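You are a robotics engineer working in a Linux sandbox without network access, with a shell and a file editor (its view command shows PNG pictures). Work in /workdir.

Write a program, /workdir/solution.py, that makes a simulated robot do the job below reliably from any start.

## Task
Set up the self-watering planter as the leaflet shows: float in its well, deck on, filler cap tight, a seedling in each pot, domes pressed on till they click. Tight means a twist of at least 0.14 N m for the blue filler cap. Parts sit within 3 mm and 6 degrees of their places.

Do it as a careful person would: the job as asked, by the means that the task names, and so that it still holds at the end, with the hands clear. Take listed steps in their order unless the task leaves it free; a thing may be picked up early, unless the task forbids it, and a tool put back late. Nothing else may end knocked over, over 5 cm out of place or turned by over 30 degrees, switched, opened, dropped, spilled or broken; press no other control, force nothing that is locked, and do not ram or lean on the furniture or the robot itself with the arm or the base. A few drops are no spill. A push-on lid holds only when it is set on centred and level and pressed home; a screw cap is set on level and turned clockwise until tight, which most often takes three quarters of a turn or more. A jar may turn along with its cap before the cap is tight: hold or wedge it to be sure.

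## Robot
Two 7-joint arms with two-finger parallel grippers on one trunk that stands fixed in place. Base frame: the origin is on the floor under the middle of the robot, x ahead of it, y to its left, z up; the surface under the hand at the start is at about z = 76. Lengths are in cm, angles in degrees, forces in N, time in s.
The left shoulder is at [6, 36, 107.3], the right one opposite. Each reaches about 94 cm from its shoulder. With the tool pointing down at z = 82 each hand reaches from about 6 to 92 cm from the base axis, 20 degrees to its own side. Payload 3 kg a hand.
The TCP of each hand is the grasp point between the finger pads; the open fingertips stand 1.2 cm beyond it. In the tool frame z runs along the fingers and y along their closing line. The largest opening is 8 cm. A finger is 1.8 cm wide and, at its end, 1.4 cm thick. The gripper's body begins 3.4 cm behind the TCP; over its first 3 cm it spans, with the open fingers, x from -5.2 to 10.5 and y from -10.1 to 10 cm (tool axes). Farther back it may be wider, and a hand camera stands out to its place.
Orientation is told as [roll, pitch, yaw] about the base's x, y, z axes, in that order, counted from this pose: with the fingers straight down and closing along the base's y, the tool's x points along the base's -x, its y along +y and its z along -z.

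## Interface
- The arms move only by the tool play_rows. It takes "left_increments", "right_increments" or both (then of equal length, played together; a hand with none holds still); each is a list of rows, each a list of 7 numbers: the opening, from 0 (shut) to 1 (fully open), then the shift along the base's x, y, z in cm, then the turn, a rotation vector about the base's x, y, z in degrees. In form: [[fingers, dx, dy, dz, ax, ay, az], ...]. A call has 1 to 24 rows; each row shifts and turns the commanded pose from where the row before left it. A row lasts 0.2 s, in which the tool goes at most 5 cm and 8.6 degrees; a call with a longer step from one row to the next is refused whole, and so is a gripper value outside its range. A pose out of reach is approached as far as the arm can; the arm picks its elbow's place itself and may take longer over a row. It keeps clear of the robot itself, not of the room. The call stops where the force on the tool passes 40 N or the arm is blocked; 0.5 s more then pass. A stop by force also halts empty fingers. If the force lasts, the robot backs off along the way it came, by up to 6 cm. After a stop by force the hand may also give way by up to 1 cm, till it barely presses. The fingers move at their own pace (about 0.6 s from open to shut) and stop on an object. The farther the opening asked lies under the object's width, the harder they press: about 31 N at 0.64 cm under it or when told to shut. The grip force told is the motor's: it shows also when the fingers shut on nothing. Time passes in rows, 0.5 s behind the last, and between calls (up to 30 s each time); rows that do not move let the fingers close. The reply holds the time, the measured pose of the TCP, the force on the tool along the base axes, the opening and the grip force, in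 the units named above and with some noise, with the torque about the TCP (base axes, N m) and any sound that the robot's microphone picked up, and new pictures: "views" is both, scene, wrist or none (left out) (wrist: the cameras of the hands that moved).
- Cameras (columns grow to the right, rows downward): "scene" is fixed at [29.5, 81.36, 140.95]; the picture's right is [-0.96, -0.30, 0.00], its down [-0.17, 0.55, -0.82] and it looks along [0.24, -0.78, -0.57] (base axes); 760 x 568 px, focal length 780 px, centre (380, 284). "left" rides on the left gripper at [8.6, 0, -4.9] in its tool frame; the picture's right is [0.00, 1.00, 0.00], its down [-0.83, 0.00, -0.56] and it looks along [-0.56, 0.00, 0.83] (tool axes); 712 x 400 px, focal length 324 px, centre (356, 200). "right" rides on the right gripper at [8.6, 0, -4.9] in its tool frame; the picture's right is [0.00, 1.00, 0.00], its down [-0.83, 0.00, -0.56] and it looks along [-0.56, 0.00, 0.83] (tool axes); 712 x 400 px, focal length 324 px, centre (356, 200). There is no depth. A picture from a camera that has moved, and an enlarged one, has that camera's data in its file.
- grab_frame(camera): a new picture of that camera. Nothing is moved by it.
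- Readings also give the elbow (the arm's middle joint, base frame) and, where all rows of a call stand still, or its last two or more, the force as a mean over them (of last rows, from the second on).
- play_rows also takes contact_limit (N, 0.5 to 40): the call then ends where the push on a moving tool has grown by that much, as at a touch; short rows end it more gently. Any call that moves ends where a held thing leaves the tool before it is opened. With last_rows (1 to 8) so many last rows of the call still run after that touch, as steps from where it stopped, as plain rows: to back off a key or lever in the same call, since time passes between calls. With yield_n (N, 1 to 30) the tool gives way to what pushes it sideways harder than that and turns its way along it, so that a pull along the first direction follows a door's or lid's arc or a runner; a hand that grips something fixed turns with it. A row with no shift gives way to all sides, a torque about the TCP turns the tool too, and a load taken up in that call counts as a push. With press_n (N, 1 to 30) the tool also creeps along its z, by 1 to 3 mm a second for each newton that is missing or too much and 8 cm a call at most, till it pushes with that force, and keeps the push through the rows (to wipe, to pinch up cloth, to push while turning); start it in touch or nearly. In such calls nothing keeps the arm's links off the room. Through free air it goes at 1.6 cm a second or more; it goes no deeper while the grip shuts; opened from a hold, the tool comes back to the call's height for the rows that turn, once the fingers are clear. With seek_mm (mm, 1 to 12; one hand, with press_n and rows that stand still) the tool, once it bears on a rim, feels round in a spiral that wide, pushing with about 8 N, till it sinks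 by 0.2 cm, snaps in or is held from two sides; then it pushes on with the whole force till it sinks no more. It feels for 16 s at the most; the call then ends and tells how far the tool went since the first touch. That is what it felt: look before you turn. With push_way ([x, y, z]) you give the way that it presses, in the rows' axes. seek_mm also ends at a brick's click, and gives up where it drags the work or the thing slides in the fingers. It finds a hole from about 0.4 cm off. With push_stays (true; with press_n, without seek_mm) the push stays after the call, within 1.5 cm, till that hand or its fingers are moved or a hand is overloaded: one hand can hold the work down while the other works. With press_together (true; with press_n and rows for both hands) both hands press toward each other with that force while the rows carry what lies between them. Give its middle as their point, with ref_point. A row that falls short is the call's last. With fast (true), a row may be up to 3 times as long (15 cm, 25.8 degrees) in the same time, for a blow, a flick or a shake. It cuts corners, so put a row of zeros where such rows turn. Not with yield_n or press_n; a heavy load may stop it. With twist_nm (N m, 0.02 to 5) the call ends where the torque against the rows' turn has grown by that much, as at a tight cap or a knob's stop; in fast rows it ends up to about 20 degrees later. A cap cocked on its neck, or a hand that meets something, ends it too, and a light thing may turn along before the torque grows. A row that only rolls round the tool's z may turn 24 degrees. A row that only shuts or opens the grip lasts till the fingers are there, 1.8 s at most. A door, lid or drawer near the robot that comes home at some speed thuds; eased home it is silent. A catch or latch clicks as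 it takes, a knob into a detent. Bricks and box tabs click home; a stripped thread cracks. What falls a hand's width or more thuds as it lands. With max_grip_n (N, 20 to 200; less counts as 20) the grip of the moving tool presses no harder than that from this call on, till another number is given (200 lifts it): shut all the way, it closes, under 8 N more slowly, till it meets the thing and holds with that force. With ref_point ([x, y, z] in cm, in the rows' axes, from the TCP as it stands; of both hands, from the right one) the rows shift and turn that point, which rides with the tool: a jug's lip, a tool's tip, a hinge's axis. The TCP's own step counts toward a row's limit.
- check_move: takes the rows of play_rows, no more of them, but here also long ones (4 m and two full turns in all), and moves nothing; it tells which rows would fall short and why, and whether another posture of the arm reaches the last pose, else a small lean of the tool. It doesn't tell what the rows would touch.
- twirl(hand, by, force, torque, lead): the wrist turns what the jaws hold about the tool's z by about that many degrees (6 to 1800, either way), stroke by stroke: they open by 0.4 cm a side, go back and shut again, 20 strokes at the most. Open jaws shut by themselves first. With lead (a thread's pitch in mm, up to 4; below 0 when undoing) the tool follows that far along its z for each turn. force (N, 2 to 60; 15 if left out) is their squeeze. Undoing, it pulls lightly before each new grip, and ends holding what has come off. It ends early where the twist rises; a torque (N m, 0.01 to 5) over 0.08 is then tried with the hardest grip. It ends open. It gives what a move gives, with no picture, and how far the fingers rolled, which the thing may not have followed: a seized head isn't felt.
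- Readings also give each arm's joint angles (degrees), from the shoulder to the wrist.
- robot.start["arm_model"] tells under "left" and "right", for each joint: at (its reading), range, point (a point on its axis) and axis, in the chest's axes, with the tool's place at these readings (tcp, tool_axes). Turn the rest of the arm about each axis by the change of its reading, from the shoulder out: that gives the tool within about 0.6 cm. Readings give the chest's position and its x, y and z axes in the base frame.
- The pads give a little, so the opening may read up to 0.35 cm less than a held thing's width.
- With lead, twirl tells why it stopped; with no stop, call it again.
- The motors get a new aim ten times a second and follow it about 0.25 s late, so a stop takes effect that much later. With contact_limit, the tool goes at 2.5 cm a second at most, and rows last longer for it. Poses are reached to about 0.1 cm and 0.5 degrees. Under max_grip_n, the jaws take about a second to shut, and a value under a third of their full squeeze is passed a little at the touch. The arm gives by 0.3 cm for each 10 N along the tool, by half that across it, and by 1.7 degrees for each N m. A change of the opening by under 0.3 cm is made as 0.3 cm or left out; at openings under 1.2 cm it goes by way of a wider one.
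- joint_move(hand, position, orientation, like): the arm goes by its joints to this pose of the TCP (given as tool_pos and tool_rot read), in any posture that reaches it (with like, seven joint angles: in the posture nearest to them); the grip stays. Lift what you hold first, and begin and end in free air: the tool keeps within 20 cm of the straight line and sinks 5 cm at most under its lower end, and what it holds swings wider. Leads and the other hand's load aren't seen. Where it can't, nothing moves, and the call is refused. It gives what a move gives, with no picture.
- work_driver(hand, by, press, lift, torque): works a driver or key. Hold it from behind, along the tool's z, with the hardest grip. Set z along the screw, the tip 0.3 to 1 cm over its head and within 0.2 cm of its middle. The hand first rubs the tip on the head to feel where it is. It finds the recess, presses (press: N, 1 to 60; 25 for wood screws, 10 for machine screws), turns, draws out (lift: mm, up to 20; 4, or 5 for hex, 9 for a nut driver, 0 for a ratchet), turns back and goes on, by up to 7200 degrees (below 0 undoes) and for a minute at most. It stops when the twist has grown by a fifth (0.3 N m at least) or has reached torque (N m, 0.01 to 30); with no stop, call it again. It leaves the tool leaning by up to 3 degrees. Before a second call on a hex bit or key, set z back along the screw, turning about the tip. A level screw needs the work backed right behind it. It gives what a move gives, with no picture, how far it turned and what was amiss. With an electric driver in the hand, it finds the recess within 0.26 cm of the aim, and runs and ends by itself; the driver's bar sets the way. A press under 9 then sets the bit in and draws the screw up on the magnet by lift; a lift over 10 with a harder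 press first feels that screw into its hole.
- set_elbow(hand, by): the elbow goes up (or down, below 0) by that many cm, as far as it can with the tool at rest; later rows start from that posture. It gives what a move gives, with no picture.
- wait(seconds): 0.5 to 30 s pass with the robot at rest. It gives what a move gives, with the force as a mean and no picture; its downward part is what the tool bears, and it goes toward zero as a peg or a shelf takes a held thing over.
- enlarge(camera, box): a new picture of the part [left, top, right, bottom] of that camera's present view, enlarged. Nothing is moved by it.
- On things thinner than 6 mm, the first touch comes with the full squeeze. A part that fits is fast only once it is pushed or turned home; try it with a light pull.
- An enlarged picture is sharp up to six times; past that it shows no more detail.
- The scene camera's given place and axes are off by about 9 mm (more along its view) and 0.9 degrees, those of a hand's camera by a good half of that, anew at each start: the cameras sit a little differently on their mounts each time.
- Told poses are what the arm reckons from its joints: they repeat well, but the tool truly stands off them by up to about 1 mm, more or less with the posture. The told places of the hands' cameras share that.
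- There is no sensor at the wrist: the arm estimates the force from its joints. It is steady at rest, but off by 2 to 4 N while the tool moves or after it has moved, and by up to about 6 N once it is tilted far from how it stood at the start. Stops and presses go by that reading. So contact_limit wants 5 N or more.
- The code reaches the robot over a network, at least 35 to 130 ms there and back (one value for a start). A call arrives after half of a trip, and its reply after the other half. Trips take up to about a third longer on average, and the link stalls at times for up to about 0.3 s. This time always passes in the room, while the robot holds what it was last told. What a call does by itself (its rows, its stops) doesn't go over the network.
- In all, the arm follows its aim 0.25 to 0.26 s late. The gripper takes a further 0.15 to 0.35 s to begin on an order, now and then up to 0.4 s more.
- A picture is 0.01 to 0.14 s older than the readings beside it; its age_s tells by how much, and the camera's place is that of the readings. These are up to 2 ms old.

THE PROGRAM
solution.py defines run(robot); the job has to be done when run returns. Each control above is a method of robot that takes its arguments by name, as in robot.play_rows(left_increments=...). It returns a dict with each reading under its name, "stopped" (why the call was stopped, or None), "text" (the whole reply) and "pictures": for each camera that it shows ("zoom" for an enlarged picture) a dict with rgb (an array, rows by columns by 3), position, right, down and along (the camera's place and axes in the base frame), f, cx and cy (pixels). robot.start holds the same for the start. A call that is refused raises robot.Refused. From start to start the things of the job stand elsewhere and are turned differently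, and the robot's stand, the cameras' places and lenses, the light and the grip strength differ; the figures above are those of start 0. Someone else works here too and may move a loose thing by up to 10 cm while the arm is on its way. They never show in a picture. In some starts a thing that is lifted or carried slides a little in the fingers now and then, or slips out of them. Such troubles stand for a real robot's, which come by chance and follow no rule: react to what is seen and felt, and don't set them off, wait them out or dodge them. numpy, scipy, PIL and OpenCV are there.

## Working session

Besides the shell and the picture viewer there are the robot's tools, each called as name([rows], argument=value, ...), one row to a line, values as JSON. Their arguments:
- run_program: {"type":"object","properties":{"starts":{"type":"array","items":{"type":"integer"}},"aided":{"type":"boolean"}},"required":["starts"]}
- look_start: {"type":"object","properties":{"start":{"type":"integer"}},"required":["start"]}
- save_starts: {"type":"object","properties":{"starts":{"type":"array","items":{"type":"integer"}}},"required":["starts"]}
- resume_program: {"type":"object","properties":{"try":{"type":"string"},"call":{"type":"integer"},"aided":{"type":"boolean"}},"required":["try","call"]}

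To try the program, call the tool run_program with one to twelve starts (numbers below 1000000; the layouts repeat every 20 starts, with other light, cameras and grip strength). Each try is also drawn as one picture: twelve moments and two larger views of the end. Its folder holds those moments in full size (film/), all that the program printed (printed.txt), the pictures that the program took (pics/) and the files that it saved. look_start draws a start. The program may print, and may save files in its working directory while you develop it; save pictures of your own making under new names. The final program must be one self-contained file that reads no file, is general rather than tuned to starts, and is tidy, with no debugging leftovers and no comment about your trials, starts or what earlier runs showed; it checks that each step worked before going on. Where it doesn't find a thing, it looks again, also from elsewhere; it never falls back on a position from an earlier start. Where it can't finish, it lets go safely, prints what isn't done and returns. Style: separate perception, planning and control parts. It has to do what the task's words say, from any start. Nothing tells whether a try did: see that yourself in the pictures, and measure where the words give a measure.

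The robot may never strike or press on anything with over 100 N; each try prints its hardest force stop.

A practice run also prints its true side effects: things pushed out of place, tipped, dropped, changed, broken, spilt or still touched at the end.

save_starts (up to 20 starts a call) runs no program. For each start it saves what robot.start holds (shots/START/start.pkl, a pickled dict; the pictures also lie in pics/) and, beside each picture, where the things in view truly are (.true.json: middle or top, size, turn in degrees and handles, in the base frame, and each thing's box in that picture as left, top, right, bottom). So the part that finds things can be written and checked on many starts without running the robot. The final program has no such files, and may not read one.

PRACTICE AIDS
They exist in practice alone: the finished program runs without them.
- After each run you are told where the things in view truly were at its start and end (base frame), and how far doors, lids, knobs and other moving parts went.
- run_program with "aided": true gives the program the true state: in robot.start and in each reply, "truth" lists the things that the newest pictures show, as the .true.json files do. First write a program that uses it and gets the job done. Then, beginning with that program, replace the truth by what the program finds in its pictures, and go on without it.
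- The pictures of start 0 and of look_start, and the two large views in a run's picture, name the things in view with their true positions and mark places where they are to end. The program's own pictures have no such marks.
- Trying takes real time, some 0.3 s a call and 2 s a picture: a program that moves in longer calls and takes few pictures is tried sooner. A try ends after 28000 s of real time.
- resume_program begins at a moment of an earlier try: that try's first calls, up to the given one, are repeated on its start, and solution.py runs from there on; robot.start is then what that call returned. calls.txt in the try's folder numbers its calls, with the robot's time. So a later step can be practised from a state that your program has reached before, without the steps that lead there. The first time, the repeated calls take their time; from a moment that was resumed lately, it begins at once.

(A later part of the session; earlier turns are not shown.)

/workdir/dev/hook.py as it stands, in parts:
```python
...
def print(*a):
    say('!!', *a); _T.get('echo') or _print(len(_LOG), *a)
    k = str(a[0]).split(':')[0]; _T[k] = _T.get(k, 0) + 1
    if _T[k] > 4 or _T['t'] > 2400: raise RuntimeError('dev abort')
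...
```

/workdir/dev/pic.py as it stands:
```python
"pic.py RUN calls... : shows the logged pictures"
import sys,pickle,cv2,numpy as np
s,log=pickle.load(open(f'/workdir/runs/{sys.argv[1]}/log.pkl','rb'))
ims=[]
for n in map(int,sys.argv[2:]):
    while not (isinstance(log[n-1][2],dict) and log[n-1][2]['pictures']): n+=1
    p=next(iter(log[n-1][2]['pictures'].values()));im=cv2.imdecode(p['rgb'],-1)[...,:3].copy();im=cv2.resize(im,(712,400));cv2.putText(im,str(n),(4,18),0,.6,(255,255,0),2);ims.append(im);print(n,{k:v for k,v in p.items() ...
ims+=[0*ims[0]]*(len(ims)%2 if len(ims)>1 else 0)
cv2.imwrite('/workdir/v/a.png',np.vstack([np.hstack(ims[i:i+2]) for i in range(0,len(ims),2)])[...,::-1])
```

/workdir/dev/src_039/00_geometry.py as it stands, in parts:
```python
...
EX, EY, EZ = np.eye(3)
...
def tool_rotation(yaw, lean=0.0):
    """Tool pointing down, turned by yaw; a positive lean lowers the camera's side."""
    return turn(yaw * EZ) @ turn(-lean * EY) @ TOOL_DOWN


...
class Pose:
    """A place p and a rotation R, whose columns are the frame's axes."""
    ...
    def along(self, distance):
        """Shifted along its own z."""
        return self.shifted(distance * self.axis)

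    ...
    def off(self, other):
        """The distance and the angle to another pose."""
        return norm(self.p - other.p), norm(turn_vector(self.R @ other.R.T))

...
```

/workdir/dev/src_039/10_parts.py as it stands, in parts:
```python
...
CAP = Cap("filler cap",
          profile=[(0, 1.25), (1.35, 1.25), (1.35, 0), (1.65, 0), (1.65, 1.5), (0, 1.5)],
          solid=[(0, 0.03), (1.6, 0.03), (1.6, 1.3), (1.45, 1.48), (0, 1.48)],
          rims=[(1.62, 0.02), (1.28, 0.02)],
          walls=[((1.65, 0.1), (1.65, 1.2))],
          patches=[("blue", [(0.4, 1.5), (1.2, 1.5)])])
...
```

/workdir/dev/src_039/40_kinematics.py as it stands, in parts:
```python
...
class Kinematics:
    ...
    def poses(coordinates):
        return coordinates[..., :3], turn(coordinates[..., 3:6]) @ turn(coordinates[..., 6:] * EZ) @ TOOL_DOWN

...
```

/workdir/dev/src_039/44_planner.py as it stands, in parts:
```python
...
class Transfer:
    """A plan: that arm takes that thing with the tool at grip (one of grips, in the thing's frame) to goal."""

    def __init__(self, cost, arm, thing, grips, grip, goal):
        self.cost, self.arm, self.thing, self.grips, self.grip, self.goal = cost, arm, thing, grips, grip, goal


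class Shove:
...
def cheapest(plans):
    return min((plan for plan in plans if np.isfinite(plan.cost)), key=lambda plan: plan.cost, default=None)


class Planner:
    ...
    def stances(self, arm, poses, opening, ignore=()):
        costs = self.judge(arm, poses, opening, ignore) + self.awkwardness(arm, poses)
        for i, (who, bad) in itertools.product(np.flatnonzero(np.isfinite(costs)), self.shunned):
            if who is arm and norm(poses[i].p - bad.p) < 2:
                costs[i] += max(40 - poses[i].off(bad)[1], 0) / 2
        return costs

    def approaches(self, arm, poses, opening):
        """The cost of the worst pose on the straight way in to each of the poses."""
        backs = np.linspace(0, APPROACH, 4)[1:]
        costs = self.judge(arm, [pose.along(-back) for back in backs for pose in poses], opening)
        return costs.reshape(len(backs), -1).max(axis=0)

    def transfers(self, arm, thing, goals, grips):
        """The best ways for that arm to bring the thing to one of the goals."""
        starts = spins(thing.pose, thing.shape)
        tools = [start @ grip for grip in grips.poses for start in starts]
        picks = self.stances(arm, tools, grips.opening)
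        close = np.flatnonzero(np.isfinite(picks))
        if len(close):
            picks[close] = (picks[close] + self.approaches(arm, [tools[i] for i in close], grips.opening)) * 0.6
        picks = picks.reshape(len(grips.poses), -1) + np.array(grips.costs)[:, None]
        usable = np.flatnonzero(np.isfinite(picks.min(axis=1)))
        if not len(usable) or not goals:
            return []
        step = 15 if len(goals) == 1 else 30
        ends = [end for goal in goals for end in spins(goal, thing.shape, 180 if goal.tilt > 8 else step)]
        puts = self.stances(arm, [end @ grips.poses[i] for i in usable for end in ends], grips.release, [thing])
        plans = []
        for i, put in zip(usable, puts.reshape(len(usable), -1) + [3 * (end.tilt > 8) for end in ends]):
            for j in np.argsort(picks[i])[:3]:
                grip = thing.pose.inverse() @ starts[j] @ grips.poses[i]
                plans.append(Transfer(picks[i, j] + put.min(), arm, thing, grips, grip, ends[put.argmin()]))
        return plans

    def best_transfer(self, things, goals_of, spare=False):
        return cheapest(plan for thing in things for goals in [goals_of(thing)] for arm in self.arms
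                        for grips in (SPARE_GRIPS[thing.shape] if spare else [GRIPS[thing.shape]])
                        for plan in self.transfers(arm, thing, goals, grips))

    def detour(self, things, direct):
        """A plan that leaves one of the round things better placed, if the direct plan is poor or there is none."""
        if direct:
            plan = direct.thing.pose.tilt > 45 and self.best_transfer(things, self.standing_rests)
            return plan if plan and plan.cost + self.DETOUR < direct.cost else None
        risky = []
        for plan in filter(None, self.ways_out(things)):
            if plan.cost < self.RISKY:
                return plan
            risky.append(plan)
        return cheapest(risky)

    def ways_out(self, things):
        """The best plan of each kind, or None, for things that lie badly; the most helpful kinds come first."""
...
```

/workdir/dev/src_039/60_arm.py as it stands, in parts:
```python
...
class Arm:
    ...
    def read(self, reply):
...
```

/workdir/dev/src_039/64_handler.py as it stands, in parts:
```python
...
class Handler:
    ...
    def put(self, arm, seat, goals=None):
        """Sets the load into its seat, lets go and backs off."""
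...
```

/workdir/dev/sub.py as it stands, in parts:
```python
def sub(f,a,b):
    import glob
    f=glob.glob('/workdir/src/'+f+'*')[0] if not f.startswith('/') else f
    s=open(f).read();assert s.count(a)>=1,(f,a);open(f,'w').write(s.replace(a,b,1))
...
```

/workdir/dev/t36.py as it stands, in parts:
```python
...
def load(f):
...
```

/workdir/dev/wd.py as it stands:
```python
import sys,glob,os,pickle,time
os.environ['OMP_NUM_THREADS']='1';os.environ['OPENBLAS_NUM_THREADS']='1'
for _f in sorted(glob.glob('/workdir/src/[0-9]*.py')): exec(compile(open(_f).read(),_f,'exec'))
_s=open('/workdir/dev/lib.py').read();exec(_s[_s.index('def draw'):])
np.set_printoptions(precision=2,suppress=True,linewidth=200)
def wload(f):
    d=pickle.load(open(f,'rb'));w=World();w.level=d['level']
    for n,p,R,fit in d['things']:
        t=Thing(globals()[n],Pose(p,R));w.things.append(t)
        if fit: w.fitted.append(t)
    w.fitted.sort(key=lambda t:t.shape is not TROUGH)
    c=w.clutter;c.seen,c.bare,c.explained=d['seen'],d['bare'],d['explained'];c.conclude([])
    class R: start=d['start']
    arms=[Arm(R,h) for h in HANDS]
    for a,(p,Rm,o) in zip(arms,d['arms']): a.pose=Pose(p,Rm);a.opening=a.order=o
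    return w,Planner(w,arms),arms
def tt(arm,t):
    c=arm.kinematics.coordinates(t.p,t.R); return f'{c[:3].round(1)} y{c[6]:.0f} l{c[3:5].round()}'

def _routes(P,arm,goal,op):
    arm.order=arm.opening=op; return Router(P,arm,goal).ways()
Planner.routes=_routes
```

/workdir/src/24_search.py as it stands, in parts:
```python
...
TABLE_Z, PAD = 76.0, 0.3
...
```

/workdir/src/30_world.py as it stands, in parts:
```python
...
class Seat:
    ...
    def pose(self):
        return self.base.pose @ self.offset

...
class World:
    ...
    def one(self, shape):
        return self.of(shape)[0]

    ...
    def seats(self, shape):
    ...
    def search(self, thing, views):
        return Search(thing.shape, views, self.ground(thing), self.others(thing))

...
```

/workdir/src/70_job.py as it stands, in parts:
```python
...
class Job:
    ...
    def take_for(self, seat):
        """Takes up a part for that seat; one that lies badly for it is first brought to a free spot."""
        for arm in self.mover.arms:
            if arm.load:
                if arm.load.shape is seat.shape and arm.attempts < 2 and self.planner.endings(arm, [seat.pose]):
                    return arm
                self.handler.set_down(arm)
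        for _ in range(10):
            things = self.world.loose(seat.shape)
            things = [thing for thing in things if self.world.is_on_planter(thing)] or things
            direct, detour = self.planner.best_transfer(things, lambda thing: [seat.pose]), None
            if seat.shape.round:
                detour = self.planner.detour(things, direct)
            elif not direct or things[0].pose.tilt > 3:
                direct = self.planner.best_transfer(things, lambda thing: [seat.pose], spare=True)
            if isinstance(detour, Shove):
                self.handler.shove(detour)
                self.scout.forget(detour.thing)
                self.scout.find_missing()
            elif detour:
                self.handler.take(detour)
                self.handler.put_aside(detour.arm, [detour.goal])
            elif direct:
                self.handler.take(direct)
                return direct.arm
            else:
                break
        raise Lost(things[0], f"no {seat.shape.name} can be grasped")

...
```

View /workdir/v/a.png

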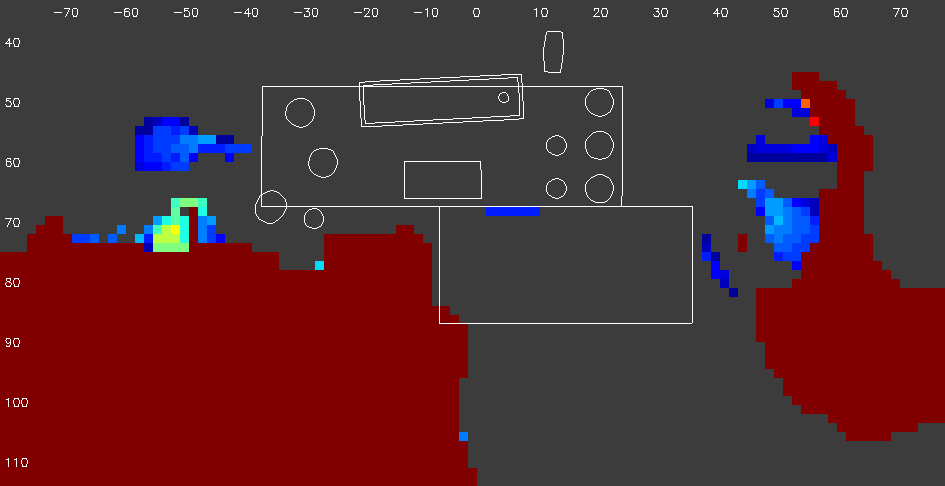

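```bash
cd /workdir && cat > dev/t81.py <<'EOF'
exec(open('/workdir/dev/wd.py').read())
w,P,arms=wload('dev/wd_040_start146_162.pkl')
cap=w.one(CAP);seat=w.seats(CAP)[0]
for arm in arms:
  for z in (1.08,1.42):
    print(arm.hand,z)
    yaws=range(-180,180,15);print('     ',*[f'{y:5d}' for y in yaws])
    for lean in range(-40,41,10):
        tools=[Pose(cap.pose.p+z*EZ,tool_rotation(y,lean)).along(-PAD) for y in yaws]
        c=(P.stances(arm,tools,4.9)+P.approaches(arm,tools,4.9))*.6
        print(f'{lean:5d}',*[f'{x:5.0f}' for x in c])
d=P.best_transfer([cap],lambda t:[seat.pose]);print(d.cost,d.arm.hand,tt(d.arm,cap.pose@d.grip))
for p in P.ways_out([cap]):
    if p: print(type(p).__name__,p.thing.name,round(p.cost,1),p.arm.hand,tt(p.arm,p.thing.pose@p.grip if isinstance(p,Transfer) else p.tool))
    else: print(None)
EOF
python dev/t81.py
```

```text
left 1.08
       -180  -165  -150  -135  -120  -105   -90   -75   -60   -45   -30   -15     0    15    30    45    60    75    90   105   120   135   150   165
  -40   inf   inf   inf   inf   inf   inf   inf   inf   inf   inf   inf   inf   inf   inf   inf   inf   inf   inf   inf   inf   inf   inf   inf   inf
  -30   inf   inf   inf   inf   inf   inf   inf   inf   inf   inf   inf   inf   inf   inf   inf   inf   inf   inf   inf   inf   inf   inf   inf   inf
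  -20   inf   inf   inf   inf   inf   inf   inf   inf   inf   inf   inf   inf   inf   inf   inf   inf   inf   inf   inf   inf   inf   inf   inf   inf
  -10   inf   inf   inf   inf   inf   inf   inf   inf   inf   inf   inf   inf   inf   inf   inf   inf   inf   inf   inf   inf   inf   inf   inf   inf
    0   inf   inf   inf   inf   inf   inf   inf   inf   inf   inf   inf   inf   inf   inf   inf   inf   inf   inf   inf   inf   inf   inf   inf   inf
   10   inf   inf   inf   inf   inf   inf   inf   inf   inf   inf   inf   inf   inf   inf   inf   inf   inf   inf   inf   inf   inf   inf   inf   inf
   20   inf   inf   inf   inf   inf   inf   inf   inf   inf   inf   inf   inf   inf   inf   inf   inf   inf   inf   inf   inf   inf   inf   inf   inf
   30   inf   inf   inf   inf   inf   inf   inf   inf   inf   inf   inf   inf   inf   inf   inf   inf   inf   inf   inf   inf   inf   inf   inf   inf
   40   inf   inf   inf   inf   inf   inf   inf   inf   inf   inf   inf   inf   inf   inf   inf   inf   inf   inf   inf   inf   inf   inf   inf   inf
left 1.42
       -180  -165  -150  -135  -120  -105   -90   -75   -60   -45   -30   -15     0    15    30    45    60    75    90   105   120   135   150   165
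  -40   inf   inf   inf   inf   inf   inf   inf   inf   inf   inf   inf   inf   inf   inf   inf   inf   inf   inf   inf   inf   inf   inf   inf   inf
  -30   inf   inf   inf   inf   inf   inf   inf   inf   inf   inf   inf   inf   inf   inf   inf   inf   inf   inf   inf   inf   inf   inf   inf   inf
  -20   inf   inf   inf   inf   inf   inf   inf   inf   inf   inf   inf   inf   inf   inf   inf   inf   inf   inf   inf   inf   inf   inf   inf   inf
  -10   inf   inf   inf   inf   inf   inf   inf   inf   inf   inf   inf   inf   inf   inf   inf   inf   inf   inf   inf   inf   inf   inf   inf   inf
    0   inf   inf   inf   inf   inf   inf   inf   inf   inf   inf   inf   inf   inf   inf   inf   inf   inf   inf   inf   inf   inf   inf   inf   inf
   10   inf   inf   inf   inf   inf   inf   inf   inf   inf   inf   inf   inf   inf   inf   inf   inf   inf   inf   inf   inf   inf   inf   inf   inf
   20   inf   inf   inf   inf   inf   inf   inf   inf   inf   inf   inf   inf   inf   inf   inf   inf   inf   inf   inf   inf   inf   inf   inf   inf
   30   inf   inf   inf   inf   inf   inf   inf   inf   inf   inf   inf   inf   inf   inf   inf   inf   inf   inf   inf   inf   inf   inf   inf   inf
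   40   inf   inf   inf   inf   inf   inf   inf   inf   inf   inf   inf   inf   inf   inf   inf   inf   inf   inf   inf   inf   inf   inf   inf   inf
right 1.08
       -180  -165  -150  -135  -120  -105   -90   -75   -60   -45   -30   -15     0    15    30    45    60    75    90   105   120   135   150   165
  -40   inf   inf   inf   inf   inf   inf   inf   inf   inf   inf   inf   inf   inf   inf   inf   inf   inf   inf   inf   inf   inf   inf   inf   inf
  -30   inf   inf   inf   inf   inf   inf   inf   inf   inf   inf   inf   inf   inf   inf   inf   inf   inf   inf   inf   inf   inf   inf   inf   inf
  -20   inf   inf   inf   inf   inf   inf   inf   inf   inf   inf   inf   inf   inf   inf   inf   inf   inf   inf   inf   inf   inf   inf   inf   inf
  -10   inf   inf   inf   inf   inf   inf   inf   inf   inf   inf   inf   inf   inf   inf   inf   inf   inf   inf   inf   inf   inf   inf   inf   inf
    0   inf   inf   inf   inf   inf   inf   inf   inf   inf   inf   inf   inf   inf   inf   inf   inf   inf   inf   inf   inf   inf   inf   inf   inf
   10   inf   inf   inf   inf   inf   inf   inf   inf   inf   inf   inf   inf   inf   inf   inf   inf   inf   inf   inf   inf   inf   inf   inf   inf
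   20   inf   inf   inf   inf   inf   inf   inf   inf   inf   inf   inf   inf   inf   inf   inf   inf   inf   inf   inf   inf   inf   inf   inf   inf
   30   inf   inf   inf   inf   inf   inf   inf   inf   inf   inf   inf   inf   inf   inf   inf   inf   inf   inf   inf   inf   inf   inf   inf   inf
   40   inf   inf   inf   inf   inf   inf   inf   inf   inf   inf   inf   inf   inf   inf   inf   inf   inf   inf   inf   inf   inf   inf   inf   inf
right 1.42
       -180  -165  -150  -135  -120  -105   -90   -75   -60   -45   -30   -15     0    15    30    45    60    75    90   105   120   135   150   165
  -40   inf   inf   inf   inf   inf   inf   inf   inf   inf   inf   inf   inf   inf   inf   inf   inf   inf   inf   inf   inf   inf   inf   inf   inf
  -30   inf   inf   inf   inf   inf   inf   inf   inf   inf   inf   inf   inf    67    61   inf   inf   inf   inf   inf   inf   inf   inf   inf   inf
  -20   inf   inf   inf   inf   inf   inf   inf   inf   inf   inf   inf   inf   inf   inf   inf   inf   inf   inf   inf   inf   inf   inf   inf   inf
  -10   inf   inf   inf   inf   inf   inf   inf   inf   inf   inf   inf   inf   inf   inf   inf   inf   inf   inf   inf   inf   inf   inf   inf   inf
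    0   inf   inf   inf   inf   inf   inf   inf   inf   inf   inf   inf   inf   inf   inf   inf   inf   inf   inf   inf   inf   inf   inf   inf   inf
   10   inf   inf   inf   inf   inf   inf   inf   inf   inf   inf   inf   inf   inf   inf   inf   inf   inf   inf   inf   inf   inf   inf   inf   inf
   20   inf   inf   inf   inf   inf   inf   inf   inf   inf   inf   inf   inf   inf   inf   inf   inf   inf   inf   inf   inf   inf   inf   inf   inf
   30   inf   inf   inf   inf   inf   inf   inf   inf   inf   inf   inf   inf   inf   inf   inf   inf   inf   inf   inf   inf   inf   inf   inf   inf
   40   inf   inf   inf   inf   inf   inf   inf   inf   inf   inf   inf   inf   inf   inf   inf   inf   inf   inf   inf   inf   inf   inf   inf   inf
65.547384454938 right [ 68.9 -26.4  77.7] y15 l[-8. 29.]
Transfer filler cap 67.2 right [ 68.9 -26.4  77.7] y15 l[-8. 29.]
Transfer filler cap 11.1 right [ 68.7 -26.4  78. ] y15 l[-0.  0.]
None
None
None
None
None
None
Transfer dome 5.7 right [ 67.  -33.8  79.6] y160 l[  1. -12.]
Transfer dome 5.2 right [ 66.8 -33.8  79.9] y160 l[  1. -12.]
Transfer dome 17.5 right [ 66.9 -33.8  79.6] y-20 l[ -2. -21.]
Transfer dome 16.4 right [ 66.7 -33.8  79.9] y-20 l[ -2. -21.]
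None
```

```bash
cd /workdir && cat > dev/t82.py <<'EOF'
import glob,re
for f in sorted(glob.glob('/workdir/runs/0[2-9]*/trace.txt')):
    if int(f.split('/')[-2][:3])<24: continue
    L=open(f).read().split('\n')
    for i,l in enumerate(L):
        m=re.search(r' take .*cost ([\d.]+)',l)
        if m and float(m[1])>20:
            nxt=[x for x in L[i+1:] if ' take ' in x or '!!' in x or '==' in x][:1]
            print(f.split('/')[-2],l[10:110],'|',nxt[0].split(':',1)[-1][:60] if nxt and '!!' in nxt[0] else '')
EOF
python dev/t82.py
```

```text
024_start13 take right filler cap cost 20.1 [ 77.5 -18.   77.8] y30 l[ 10. -17.] -> [ 56.5 -28.2  83.9] tilt 0>0 |  the planter is no longer where it was seen.
024_start46 take right filler cap cost 36.3 [ 68.9 -26.3  77.8] y15 l[-3. 10.] -> [48.5  5.3 84. ] tilt 0>0 | 
025_start0 take right filler cap w3.3 cost 23.8 [ 57.9 -18.7  78.8] y113 l[29. 11.] -> [ 38.1 -14.4  77.8] tilt | 
025_start10 take right float w0.8 cost 30.6 [ 69.3 -42.3  78.8] y72 l[ 23. -24.] -> [ 53.6 -40.6  76.2] tilt 90> | 
025_start11 take right dome w4.75 cost 32.8 [46.7 -5.6 78.6] y-1 l[ 0. 30.] -> [61.2 -8.9 84. ] tilt 90>1 | 
026_start42 take right dome w4.75 cost 26.2 [87.1 -7.8 78.7] y210 l[ 15. -26.] -> [66.2 -4.  84.1] tilt 0>1 | 
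026_start57 take right float w0.8 cost 28.9 [73.2 -3.4 81.4] y60 l[ 26. -15.] -> [ 51.3 -10.4  77.9] tilt 0>0 | 
026_start58 take right filler cap w3.3 cost 22.3 [ 86.  -17.7  77.7] y-45 l[-14. -14.] -> [ 66.3 -10.5  84. ] ti | 
031_start62 take right dome w4.75 cost 20.5 [87.1 -7.8 78.2] y210 l[ 15. -26.] -> [66.5 -4.1 84. ] tilt 0>0 | 
034_start77 take right float w0.8 cost 27.8 [73.2 -3.3 81.5] y60 l[ 26. -15.] -> [ 51.3 -10.3  77.9] tilt 0>0 | 
035_start119 take right filler cap w3.3 cost 24.1 [85.2 -3.  77.8] y195 l[  8. -29.] -> [65.3 13.7 83.9] tilt 0>0 |  the filler cap is no longer as it was seen.
035_start119 take right filler cap w3.3 cost 25.3 [88.6 -7.5 77.8] y202 l[ 11. -28.] -> [52.   2.  76.7] tilt 0>2 | 
036_start122 take right dome w4.75 cost 23.8 [87.1 -7.7 78.8] y210 l[ 15. -26.] -> [66.3 -3.8 84.1] tilt 0>0 | 
036_start126 take right filler cap w3.3 cost 30.1 [ 68.9 -26.4  77.8] y15 l[-3. 10.] -> [48.6  5.2 83.9] tilt 0>0 | 
036_start135 take right dome w4.75 cost 20.2 [ 50.5 -37.5  78.6] y0 l[  0. -10.] -> [ 45.3 -43.3  76.9] tilt 90>2 | 
036_start137 take right float w0.8 cost 27.0 [73.4 -3.4 81.5] y75 l[29. -8.] -> [ 51.3 -10.4  77.9] tilt 0>0 | 
037_start11 take right filler cap w3.3 cost 21.1 [ 82.  -22.1  77.8] y-45 l[-14. -14.] -> [ 61.3 -15.4  84. ] ti | 
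037_start2 take right dome w4.75 cost 21.3 [87.  -7.7 78.2] y210 l[ 15. -26.] -> [66.1 -3.9 84. ] tilt 0>0 |  the dome was dropped on purpose.
037_start2 take right dome w4.75 cost 30.8 [85.8 -2.7 79.7] y-100 l[ 45. -17.] -> [ 56.  -16.   78.4] tilt 147> | 
038_start0 take shove left seedling cost 95.8 [74.4 51.9 78.2] y-105 l[-15.   0.] [-21.99  -0.57   0.  ] |  the seedling had to be pushed into the open.
039_start0 take shove right seedling cost 21.9 [65.9 20.  81.8] y180 l[  0. -30.] [-3.39 -0.29  0.  ] rolls | 
040_start146 take right filler cap w3.3 cost 65.5 [ 68.9 -26.4  77.7] y15 l[-8. 29.] -> [48.5  5.2 83.9] tilt 0>0 |  the hand touched something on its way to the filler cap.
040_start146 take right filler cap w3.3 cost 77.8 [ 68.9 -26.3  77.7] y15 l[-8. 29.] -> [48.5  5.2 83.9] tilt 0>0 |  the right arm did not get where it should: stopped in row 5
040_start146 take right filler cap w3.3 cost 85.9 [ 68.9 -26.4  77.7] y-0 l[-0. 30.] -> [48.5  5.2 83.9] tilt 0>0 | 
040_start158 take right filler cap w3.3 cost 21.7 [ 85.9 -17.7  77.6] y-45 l[-14. -14.] -> [ 66.3 -10.4  83.8] ti | 
040_start159 take right filler cap w3.3 cost 23.4 [85.2 -2.9 77.8] y195 l[  8. -29.] -> [65.4 13.7 84. ] tilt 0>0 | 
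```

```bash
cd /workdir && cat > dev/calls.py <<'EOF'
import sys,pickle
s,log=pickle.load(open(f'/workdir/runs/{sys.argv[1]}/log.pkl','rb'))
for n in range(int(sys.argv[2]),int(sys.argv[3])+1):
    name,k,r=log[n-1]
    if name=='check_move' or isinstance(r,str): continue
    h=k.get('hand') or k.get('camera') or ('left' if 'left_increments' in k else 'right')
    print(n,name,len(k.get(h+'_increments',[])),{a:b for a,b in k.items() if 'incr' not in a and a!='box'},r.get('time_s'),r.get(h+'_tool_pos'),r.get(h+'_contact_force'),r.get(h+'_opening'),r.get('heard') or '',(r.get('stopped') or '')[:60])
EOF
python dev/calls.py 040_start151 503 576; python dev/pic.py 040_start151 517 525 542 559 >/dev/null
```

```text
503 grab_frame 0 {'camera': 'right'} None None None None  
504 enlarge 0 {'camera': 'right'} None None None None  
505 play_rows 2 {} 800.7 [77.82, -28.47, 87.09] [0.0, -0.3, -1.2] 6.34  
506 play_rows 13 {'contact_limit': 8} 803.9 [79.61, -28.46, 81.93] [0.5, 1.0, -0.5] 6.34  
507 enlarge 0 {'camera': 'right'} None None None None  
508 play_rows 2 {} 805.2 [79.7, -28.57, 81.95] [0.5, 1.3, -1.2] 6.34  
509 play_rows 10 {'contact_limit': 8} 807.8 [80.89, -28.44, 78.74] [0.8, 1.0, 0.9] 6.34  
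510 play_rows 2 {} 808.8 [80.86, -28.58, 78.64] [1.3, 1.1, 0.8] 6.34  
511 play_rows 2 {} 809.7 [80.86, -28.54, 78.74] [1.2, 1.3, -0.1] 6.34  
512 play_rows 2 {} 810.7 [80.8, -28.46, 78.63] [1.1, 1.0, -0.1] 6.34  
513 play_rows 2 {'max_grip_n': 20} 812.7 [80.8, -28.45, 78.63] [1.2, 1.1, -0.2] 4.5  
514 play_rows 7 {} 814.6 [80.81, -28.49, 82.18] [1.8, 1.4, -2.2] 4.5  
516 play_rows 14 {} 818.4 [61.1, -9.09, 94.46] [1.2, 0.6, -0.8] 4.42  
517 enlarge 0 {'camera': 'right'} None None None None  
518 grab_frame 0 {'camera': 'right'} None None None None  
519 play_rows 6 {} 821.2 [61.05, -9.04, 90.01] [0.5, 0.4, -0.4] 4.52  
520 play_rows 2 {} 822.7 [61.19, -9.05, 89.91] [0.6, 0.8, 0.3] 4.52  
521 play_rows 2 {} 823.6 [61.07, -9.03, 90.02] [1.0, 0.5, 0.0] 4.52  
522 play_rows 24 {'contact_limit': 6.0} 829.0 [61.19, -9.06, 86.63] [-0.9, 0.3, 2.3] 4.52  
523 play_rows 2 {'max_grip_n': 20} 830.2 [61.21, -9.05, 86.56] [0.1, 0.6, -0.8] 5.72  
524 play_rows 9 {} 832.6 [59.92, -11.21, 93.14] [0.6, 1.0, -0.5] 5.72  
525 grab_frame 0 {'camera': 'right'} None None None None  
527 play_rows 8 {} 835.8 [61.23, -8.85, 92.97] [1.1, 0.2, -0.8] 0.1  
528 play_rows 4 {} 837.2 [61.19, -8.96, 90.69] [0.9, 1.0, 0.2] 0.0  
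529 play_rows 2 {} 838.2 [61.28, -8.89, 90.66] [0.7, 0.9, -0.4] 0.0  
530 play_rows 2 {} 839.1 [61.21, -8.84, 90.77] [1.0, 1.2, -0.3] 0.0  
531 play_rows 13 {'contact_limit': 6.0} 841.4 [61.2, -8.98, 90.02] [0.6, 0.4, 0.8] 0.0  stopped in row 8 (right hand): the force on the tool changed
532 play_rows 6 {'press_n': 10} 843.2 [61.25, -8.94, 89.87] [0.0, 0.0, 10.6] 0.0  
533 play_rows 6 {'press_n': 15} 845.0 [61.27, -8.94, 89.87] [-1.5, -0.7, 14.3] 0.0  
534 play_rows 6 {'press_n': 20} 846.7 [61.3, -8.93, 89.87] [-3.3, -1.9, 20.1] 0.0  
535 play_rows 6 {'press_n': 25} 848.5 [61.33, -8.89, 89.86] [-5.6, -3.4, 25.6] 0.0  
536 play_rows 6 {'press_n': 30} 850.3 [61.36, -8.88, 89.86] [-4.8, -2.3, 28.6] 0.0  
537 play_rows 6 {} 852.1 [61.11, -8.95, 92.29] [0.9, 0.9, -1.3] 0.0  
538 play_rows 2 {} 853.0 [61.25, -8.89, 93.85] [-0.2, 1.7, -1.4] 0.0  
540 play_rows 3 {} 856.1 [61.21, -8.9, 95.72] [-0.1, 1.0, -1.4] 6.32  
541 grab_frame 0 {'camera': 'right'} None None None None  
542 enlarge 0 {'camera': 'right'} None None None None  
543 play_rows 2 {} 857.4 [61.36, -8.78, 95.62] [0.5, 0.5, -0.3] 6.32  
544 play_rows 13 {'contact_limit': 8} 860.5 [61.42, -8.66, 90.13] [0.7, 0.7, 0.7] 6.32  
545 enlarge 0 {'camera': 'right'} None None None None  
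546 play_rows 2 {} 861.8 [61.51, -8.6, 90.13] [0.6, 0.2, 0.1] 6.32  
547 play_rows 9 {'contact_limit': 8} 864.2 [61.48, -8.65, 86.56] [0.4, 0.2, -0.9] 6.32  
548 play_rows 2 {} 865.3 [61.52, -8.75, 86.57] [0.0, 0.3, -0.9] 6.32  
549 play_rows 2 {} 866.3 [61.45, -8.66, 86.67] [0.1, 0.0, -1.4] 6.32  
550 play_rows 2 {} 867.3 [61.47, -8.64, 86.57] [0.1, 0.2, -1.2] 6.32  
551 play_rows 2 {'max_grip_n': 20} 869.1 [61.47, -8.65, 86.56] [-0.4, -0.1, -1.8] 4.76  
552 play_rows 7 {} 871.1 [61.51, -8.64, 90.07] [1.9, 1.1, -1.7] 4.76  
554 play_rows 4 {} 872.4 [61.17, -8.94, 94.6] [0.6, 1.0, -1.2] 3.56  stopped in row 4 (right hand): the held thing left the tool;
555 wait 0 {'seconds': 1.0} 874.0 [61.19, -8.94, 94.64] [0.4, 0.9, -0.8] 0.0  
557 play_rows 21 {} 878.9 [60.79, -8.39, 102.28] [1.3, 0.3, -0.2] 0.0  
558 grab_frame 0 {'camera': 'right'} None None None None  
560 play_rows 24 {} 884.5 [59.52, -18.62, 100.09] [1.8, 1.9, -0.8] 0.0  
561 play_rows 2 {} 885.5 [59.41, -18.8, 100.08] [1.7, 1.7, 0.0] 0.0  
562 grab_frame 0 {'camera': 'right'} None None None None  
564 play_rows 14 {} 889.1 [51.2, -8.96, 99.95] [-0.6, 0.9, -1.0] 0.0  
565 grab_frame 0 {'camera': 'right'} None None None None  
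567 play_rows 6 {} 893.5 [61.32, -8.99, 92.92] [0.5, 1.3, -0.9] 0.0  
568 play_rows 4 {} 894.8 [61.32, -8.96, 90.68] [1.4, 0.6, -1.1] 0.0  
569 play_rows 2 {} 895.8 [61.32, -8.97, 90.7] [1.1, 0.6, -0.8] 0.0  
570 play_rows 2 {} 896.8 [61.31, -8.97, 90.7] [1.2, 0.4, -0.9] 0.0  
571 play_rows 13 {'contact_limit': 6.0} 899.6 [61.38, -8.95, 90.01] [-0.2, 1.0, -0.5] 0.0  stopped in row 11 (right hand): the force on the tool change
572 play_rows 6 {'press_n': 10} 901.4 [61.41, -8.93, 89.99] [-1.7, 0.3, 10.1] 0.0  
573 play_rows 6 {'press_n': 15} 903.1 [61.48, -8.88, 89.94] [-1.6, 0.5, 15.0] 0.0  
574 play_rows 6 {'press_n': 20} 904.9 [61.43, -8.93, 89.89] [-4.1, -0.8, 20.3] 0.0 snap 
575 play_rows 6 {} 906.7 [61.29, -9.02, 92.77] [1.4, 2.0, -1.6] 0.0  
576 play_rows 2 {} 907.7 [61.27, -8.89, 93.91] [-0.5, 0.9, -2.2] 0.0  
```

View /workdir/v/a.png

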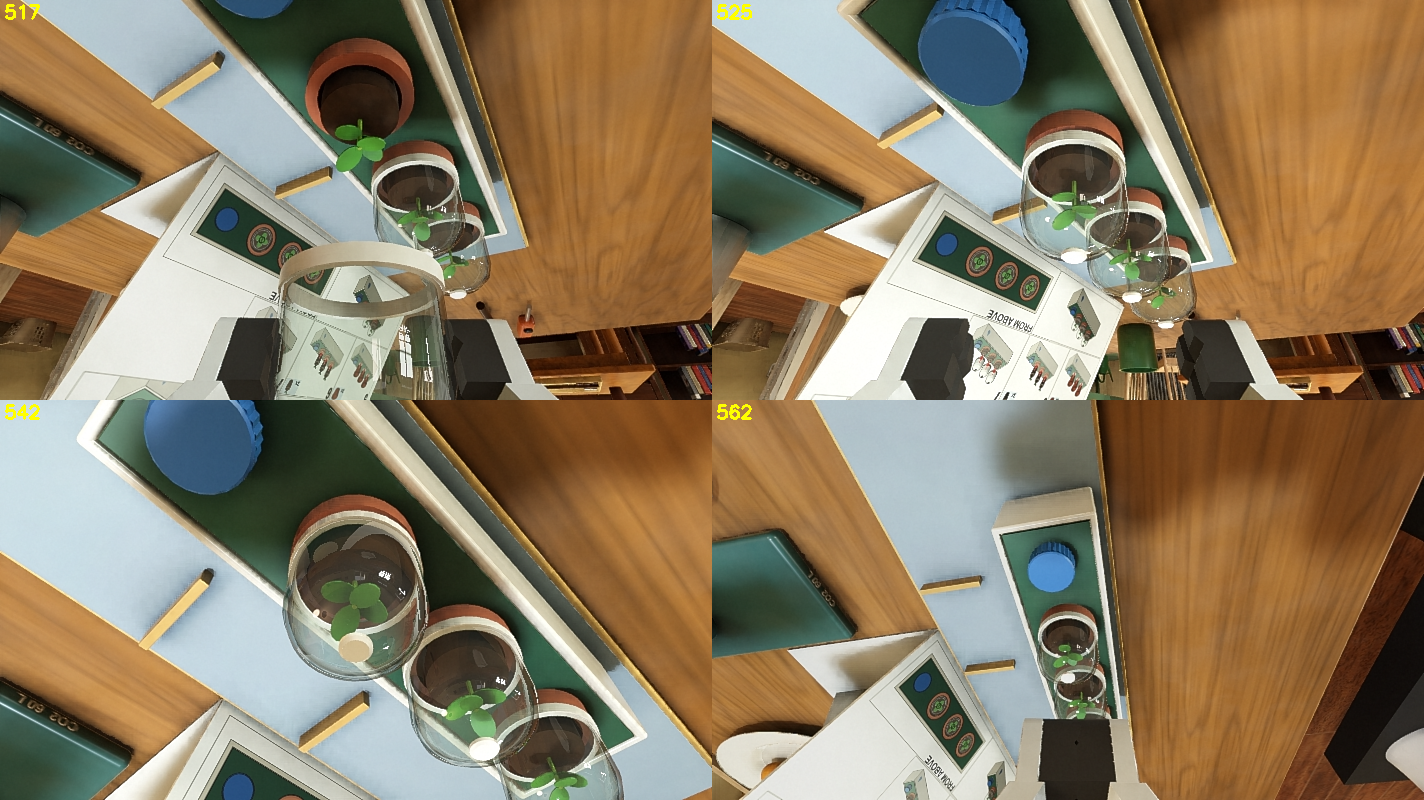

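```bash
cd /workdir && cat > /tmp/e.py <<'EOF'
exec(open('/workdir/dev/sub.py').read())
sub('44', '''    """A plan: that arm takes that thing with the tool at grip (one of grips, in the thing's frame) to goal."""

    def __init__(self, cost, arm, thing, grips, grip, goal):
        self.cost, self.arm, self.thing, self.grips, self.grip, self.goal = cost, arm, thing, grips, grip, goal
''', '''    """A plan: that arm takes that thing with the tool at grip (one of grips, in the thing's frame) to goal."""

    def __init__(self, pick_cost, put_cost, arm, thing, grips, grip, goal):
        self.pick_cost, self.cost = pick_cost, pick_cost + put_cost
        self.arm, self.thing, self.grips, self.grip, self.goal = arm, thing, grips, grip, goal
''')
sub('44', "Transfer(picks[i, j] + put.min(), arm,", "Transfer(picks[i, j], put.min(), arm,")
sub('44', """        if direct:
            plan = direct.thing""", """        if direct and direct.pick_cost < self.RISKY:
            plan = direct.thing""")
sub('44', "        return cheapest(risky)\n", "        return None if direct else cheapest(risky)\n")
sub('44', "costs[i] += max(40 - poses[i].off(bad)[1], 0) / 2", "costs[i] += 0.75 * max(40 - poses[i].off(bad)[1], 0)")
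EOF
python /tmp/e.py; cat >> dev/t81.py <<'EOF'
p=P.detour([cap],d);print('detour',p.thing.name,p.cost,p.grips.width,p.grips.opening,p.goal.p,p.goal.tilt)
EOF
python dev/t81.py | tail -1; cat src/46_router.py src/40_kinematics.py
```

```text
detour filler cap 11.13495252993259 3.3 4.3 [ 38.64 -27.08  76.  ] 0.0
# ======================================================================================================
# Planning: ways through the air
# ======================================================================================================

class Route:
    """Waypoints (way), the poses on each leg between them, and what being at each of those costs."""

    BLOCKED = 100.0

    def __init__(self, way, legs, costs):
        self.way, self.clear, self.costs = way, np.isfinite(costs).all(), costs.clip(max=self.BLOCKED)
        self.stations = [(number, pose) for number, leg in enumerate(legs) for pose in leg]
        self.cost = self.costs.max() + 0.05 * self.costs.sum() + 0.04 * len(costs) + 0.1 * len(way)


class Router:
    """Finds ways from where an arm is to a goal: plain ones first, and where they are tight, bent ones."""

    EASY, TIGHT, BENDS = 0.5, 3.0, 80
    SPREAD = np.array([4, 4, 4, 8, 8, 0, 15])  # of a bend, in the kinematics' coordinates

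    def __init__(self, planner, arm, goal):
        self.kinematics, self.start, self.goal = arm.kinematics, arm.pose, goal
        self.judge = partial(planner.judge, arm, opening=max(arm.order, arm.opening), under_way=True, caution=4)
        self.cramped_ends = [end for end in (self.start, goal) if np.isinf(self.judge([end])[0])]
        self.random = np.random.default_rng(0)

    def plain_ways(self):
        start, goal = self.start, self.goal
        top, halfway = max(start.p[2], goal.p[2]), self.kinematics.halfway(start, goal)
        yield [goal]
        for up in (0, 3, 6, 10, 15):
            yield [start.at_height(top + up), goal.at_height(top + up), goal]
        for up in (3, 8):
            for via in ([], [pose.aligned(-EZ).at_height(top + up) for pose in (start, goal)]):
                yield [start.shifted(up * EZ), *via, goal.shifted(up * EZ), goal]
        for back, up, via in itertools.product((10, 20), (3, 10), (halfway, halfway.aligned(-EZ))):
            via = Pose([max(halfway.p[0] - back, 42), halfway.p[1], top + up], via.R)
            yield [start.at_height(top + up), via, goal.at_height(top + up), goal]

    def weighed(self, way):
        """Next to an end that is cramped itself, a lack of room is dear but no bar."""
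        legs = [self.kinematics.between(a, b, 2.0, 10) for a, b in zip([self.start] + way, way)]
        poses = sum(legs, [])
        costs = self.judge(poses)
        for end in self.cramped_ends:
            costs[np.all(np.less([pose.off(end) for pose in poses], (4, 12)), axis=1) & np.isinf(costs)] = 20
        return Route(way, legs, costs)

    def bent(self, route):
        """The way with a new waypoint beside one of its dearer poses, perhaps instead of the waypoints next to it."""
        number, pose = route.stations[np.argmax(route.costs * self.random.random(len(route.costs)))]
        bend = self.SPREAD * self.random.normal(size=7) * self.random.uniform(0.3, 1.5)
        via = Pose(*self.kinematics.poses(self.kinematics.coordinates(pose.p, pose.R) + bend))
        before, after = self.random.integers(2, size=2)
        return route.way[:max(number - before, 0)] + [via] + route.way[number + after:-1] + [self.goal]

    def ways(self):
        """The clear ways that were found, as lists of waypoints; the best come first."""
        routes = []
        for way in self.plain_ways():
            routes.append(self.weighed(way))
            if routes[-1].costs.max() < self.EASY:
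                break
        best = cheapest(routes)
        for _ in range(self.BENDS):
            if best.costs.max() > self.TIGHT:
                best = cheapest([best, self.weighed(self.bent(best))])
        return [route.way for route in sorted({best, *routes}, key=lambda route: route.cost) if route.clear]


# ======================================================================================================
# Planning: the arm's reach
# ======================================================================================================

# Balls on the tool's axis (z, radius), and in the bent forearm (back from the wrist, inward, radius).
WRIST_BALLS = np.array([(-12, 4.8), (-16, 4.8), (-20, 4.8), (-25, 4.8)])
FOREARM_BALLS = np.array([(0, -1, 5.5), (0, 7, 5.2), (7, 9, 4.2), (13, 8, 4.5), (19, 4.5, 5.5),
                          (26, 0, 6), (33, 0, 6.5)])
BALL_RADII = np.r_[WRIST_BALLS[:, -1], FOREARM_BALLS[:, -1]]
# The same, and balls around the hand and from the shoulder to the elbow.
BULK_RADII = np.r_[BALL_RADII, 9, 12, 9, 7, 7]


class Kinematics:
    """One arm's joints, from the model that the robot tells. Works on many poses at once."""

    def __init__(self, hand, start):
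        model = start["arm_model"][hand]
        chest = Pose(start["chest position"], np.array(start["chest axes"]).T)
        self.side = SIDE[hand]
        self.rest = np.array(model["at"])
        self.limits = np.array(model["range"])
        self.points = chest.to_world(model["point"])
        self.axes = unit(np.array(model["axis"]) @ chest.R.T)
        self.tool = chest @ Pose(model["tcp"], Rotation.from_matrix(np.array(model["tool_axes"]).T).as_matrix())

    def forward(self, q):
        """TCP places and rotations, and the joints' points and axes, for joint angles (n, 7)."""
        R, t = np.tile(np.eye(3), (len(q), 1, 1)), np.zeros((len(q), 3))
        points, axes = [], []
        for j in range(7):
            points.append(R @ self.points[j] + t)
            axes.append(R @ self.axes[j])
            R = R @ turn((q[:, j:j + 1] - self.rest[j]) * self.axes[j])
            t = points[-1] - R @ self.points[j]
        return R @ self.tool.p + t, R @ self.tool.R, np.stack(points, 1), np.stack(axes, 1)

    def balls(self, q):
        """The centres of the balls that fill the wrist and the forearm, for joint angles (n, 7)."""
        p, R, points, axes = self.forward(q)
        wrist = p[:, None] + WRIST_BALLS[:, :1] * R[:, None, :, 2]
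        back, inward = FOREARM_BALLS[:, :1], FOREARM_BALLS[:, 1:2]
        forearm = points[:, 5:6] + self.side * (back * axes[:, 4:5] - inward * axes[:, 5:6])
        return np.concatenate([wrist, forearm], axis=1)

    def bulk(self, q):
        """The centres of the balls that hold the whole arm."""
        p, R, points, _ = self.forward(q)
        upper_arm = np.linspace(points[:, 1], points[:, 3], 4, axis=1)
        return np.concatenate([self.balls(q), (p - 7 * R[..., 2])[:, None], upper_arm], axis=1)

    def coordinates(self, p, R):
        """Tool poses as rows of place, swing from straight down, and yaw counted within the wrist's range."""
        lean = swing(-EZ, R[..., 2])
        level = turn(-lean) @ R
        yaw = bearing(-level[..., 0])
        middle = bearing(p - self.points[0]) + self.side * self.limits[6].mean()
        return np.concatenate([p, lean, (middle + wrap(yaw - middle))[..., None]], axis=-1)

    @staticmethod
    def poses(coordinates):
        return coordinates[..., :3], turn(coordinates[..., 3:6]) @ turn(coordinates[..., 6:] * EZ) @ TOOL_DOWN

    def solve(self, p, R):
        """Joint angles for tool poses, followed from the rest posture, and the degrees left to the nearest limit."""
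        q = np.tile(self.rest, (len(p), 1))
        first, last = self.coordinates(self.tool.p, self.tool.R), self.coordinates(p, R)
        for share in np.r_[np.linspace(0, 1, 15)[1:], np.ones(5)]:
            aim_p, aim_R = self.poses(first + share * (last - first))
            now_p, now_R, points, axes = self.forward(q)
            miss = np.c_[(aim_p - now_p) / 30, np.radians(turn_vector(aim_R @ now_R.transpose(0, 2, 1)))]
            J = np.concatenate([np.cross(axes, now_p[:, None] - points) / 30, axes], axis=2)
            step = J @ np.linalg.solve(J.transpose(0, 2, 1) @ J + 2e-3 * np.eye(6), miss[..., None])
            q = q + np.degrees(np.clip(step[..., 0], -0.6, 0.6))
        room = np.minimum(q - self.limits[:, 0], self.limits[:, 1] - q).min(axis=1)
        room = np.minimum.reduce([room, q[:, 3] - 38, 125 - abs(q[:, 4]), q[:, 5] + 5])
        return q, np.where(norm(miss) < 0.01, room, -90.0)

    def joints(self, pose):
        return self.solve(pose.p[None], pose.R[None])[0][0]

    def reaches(self, pose, room=4.0):
        return self.solve(pose.p[None], pose.R[None])[1][0] > room

    def halfway(self, a, b):
        return Pose(*self.poses((self.coordinates(a.p, a.R) + self.coordinates(b.p, b.R)) / 2))

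    def between(self, a, b, step, turn_step, eased=False):
        """The tool poses after a, up to b, no farther apart than the given steps; eased, they start and end slowly."""
        first, last = self.coordinates(a.p, a.R), self.coordinates(b.p, b.R)
        change = last - first
        turning = norm([norm(change[3:6]), change[6]]) * (1 + 0.3 * (norm(change[3:6]) > 5))
        for n in itertools.count(1):
            sizes = np.minimum(0.3 * np.minimum(np.arange(1, n + 1), np.arange(n, 0, -1)), 1) if eased else np.ones(n)
            if sizes.sum() >= max(norm(change[:3]) / step, turning / turn_step):
                shares = np.cumsum(sizes) / sizes.sum()
                return [Pose(p, R) for p, R in zip(*self.poses(first + shares[:, None] * change))]
```

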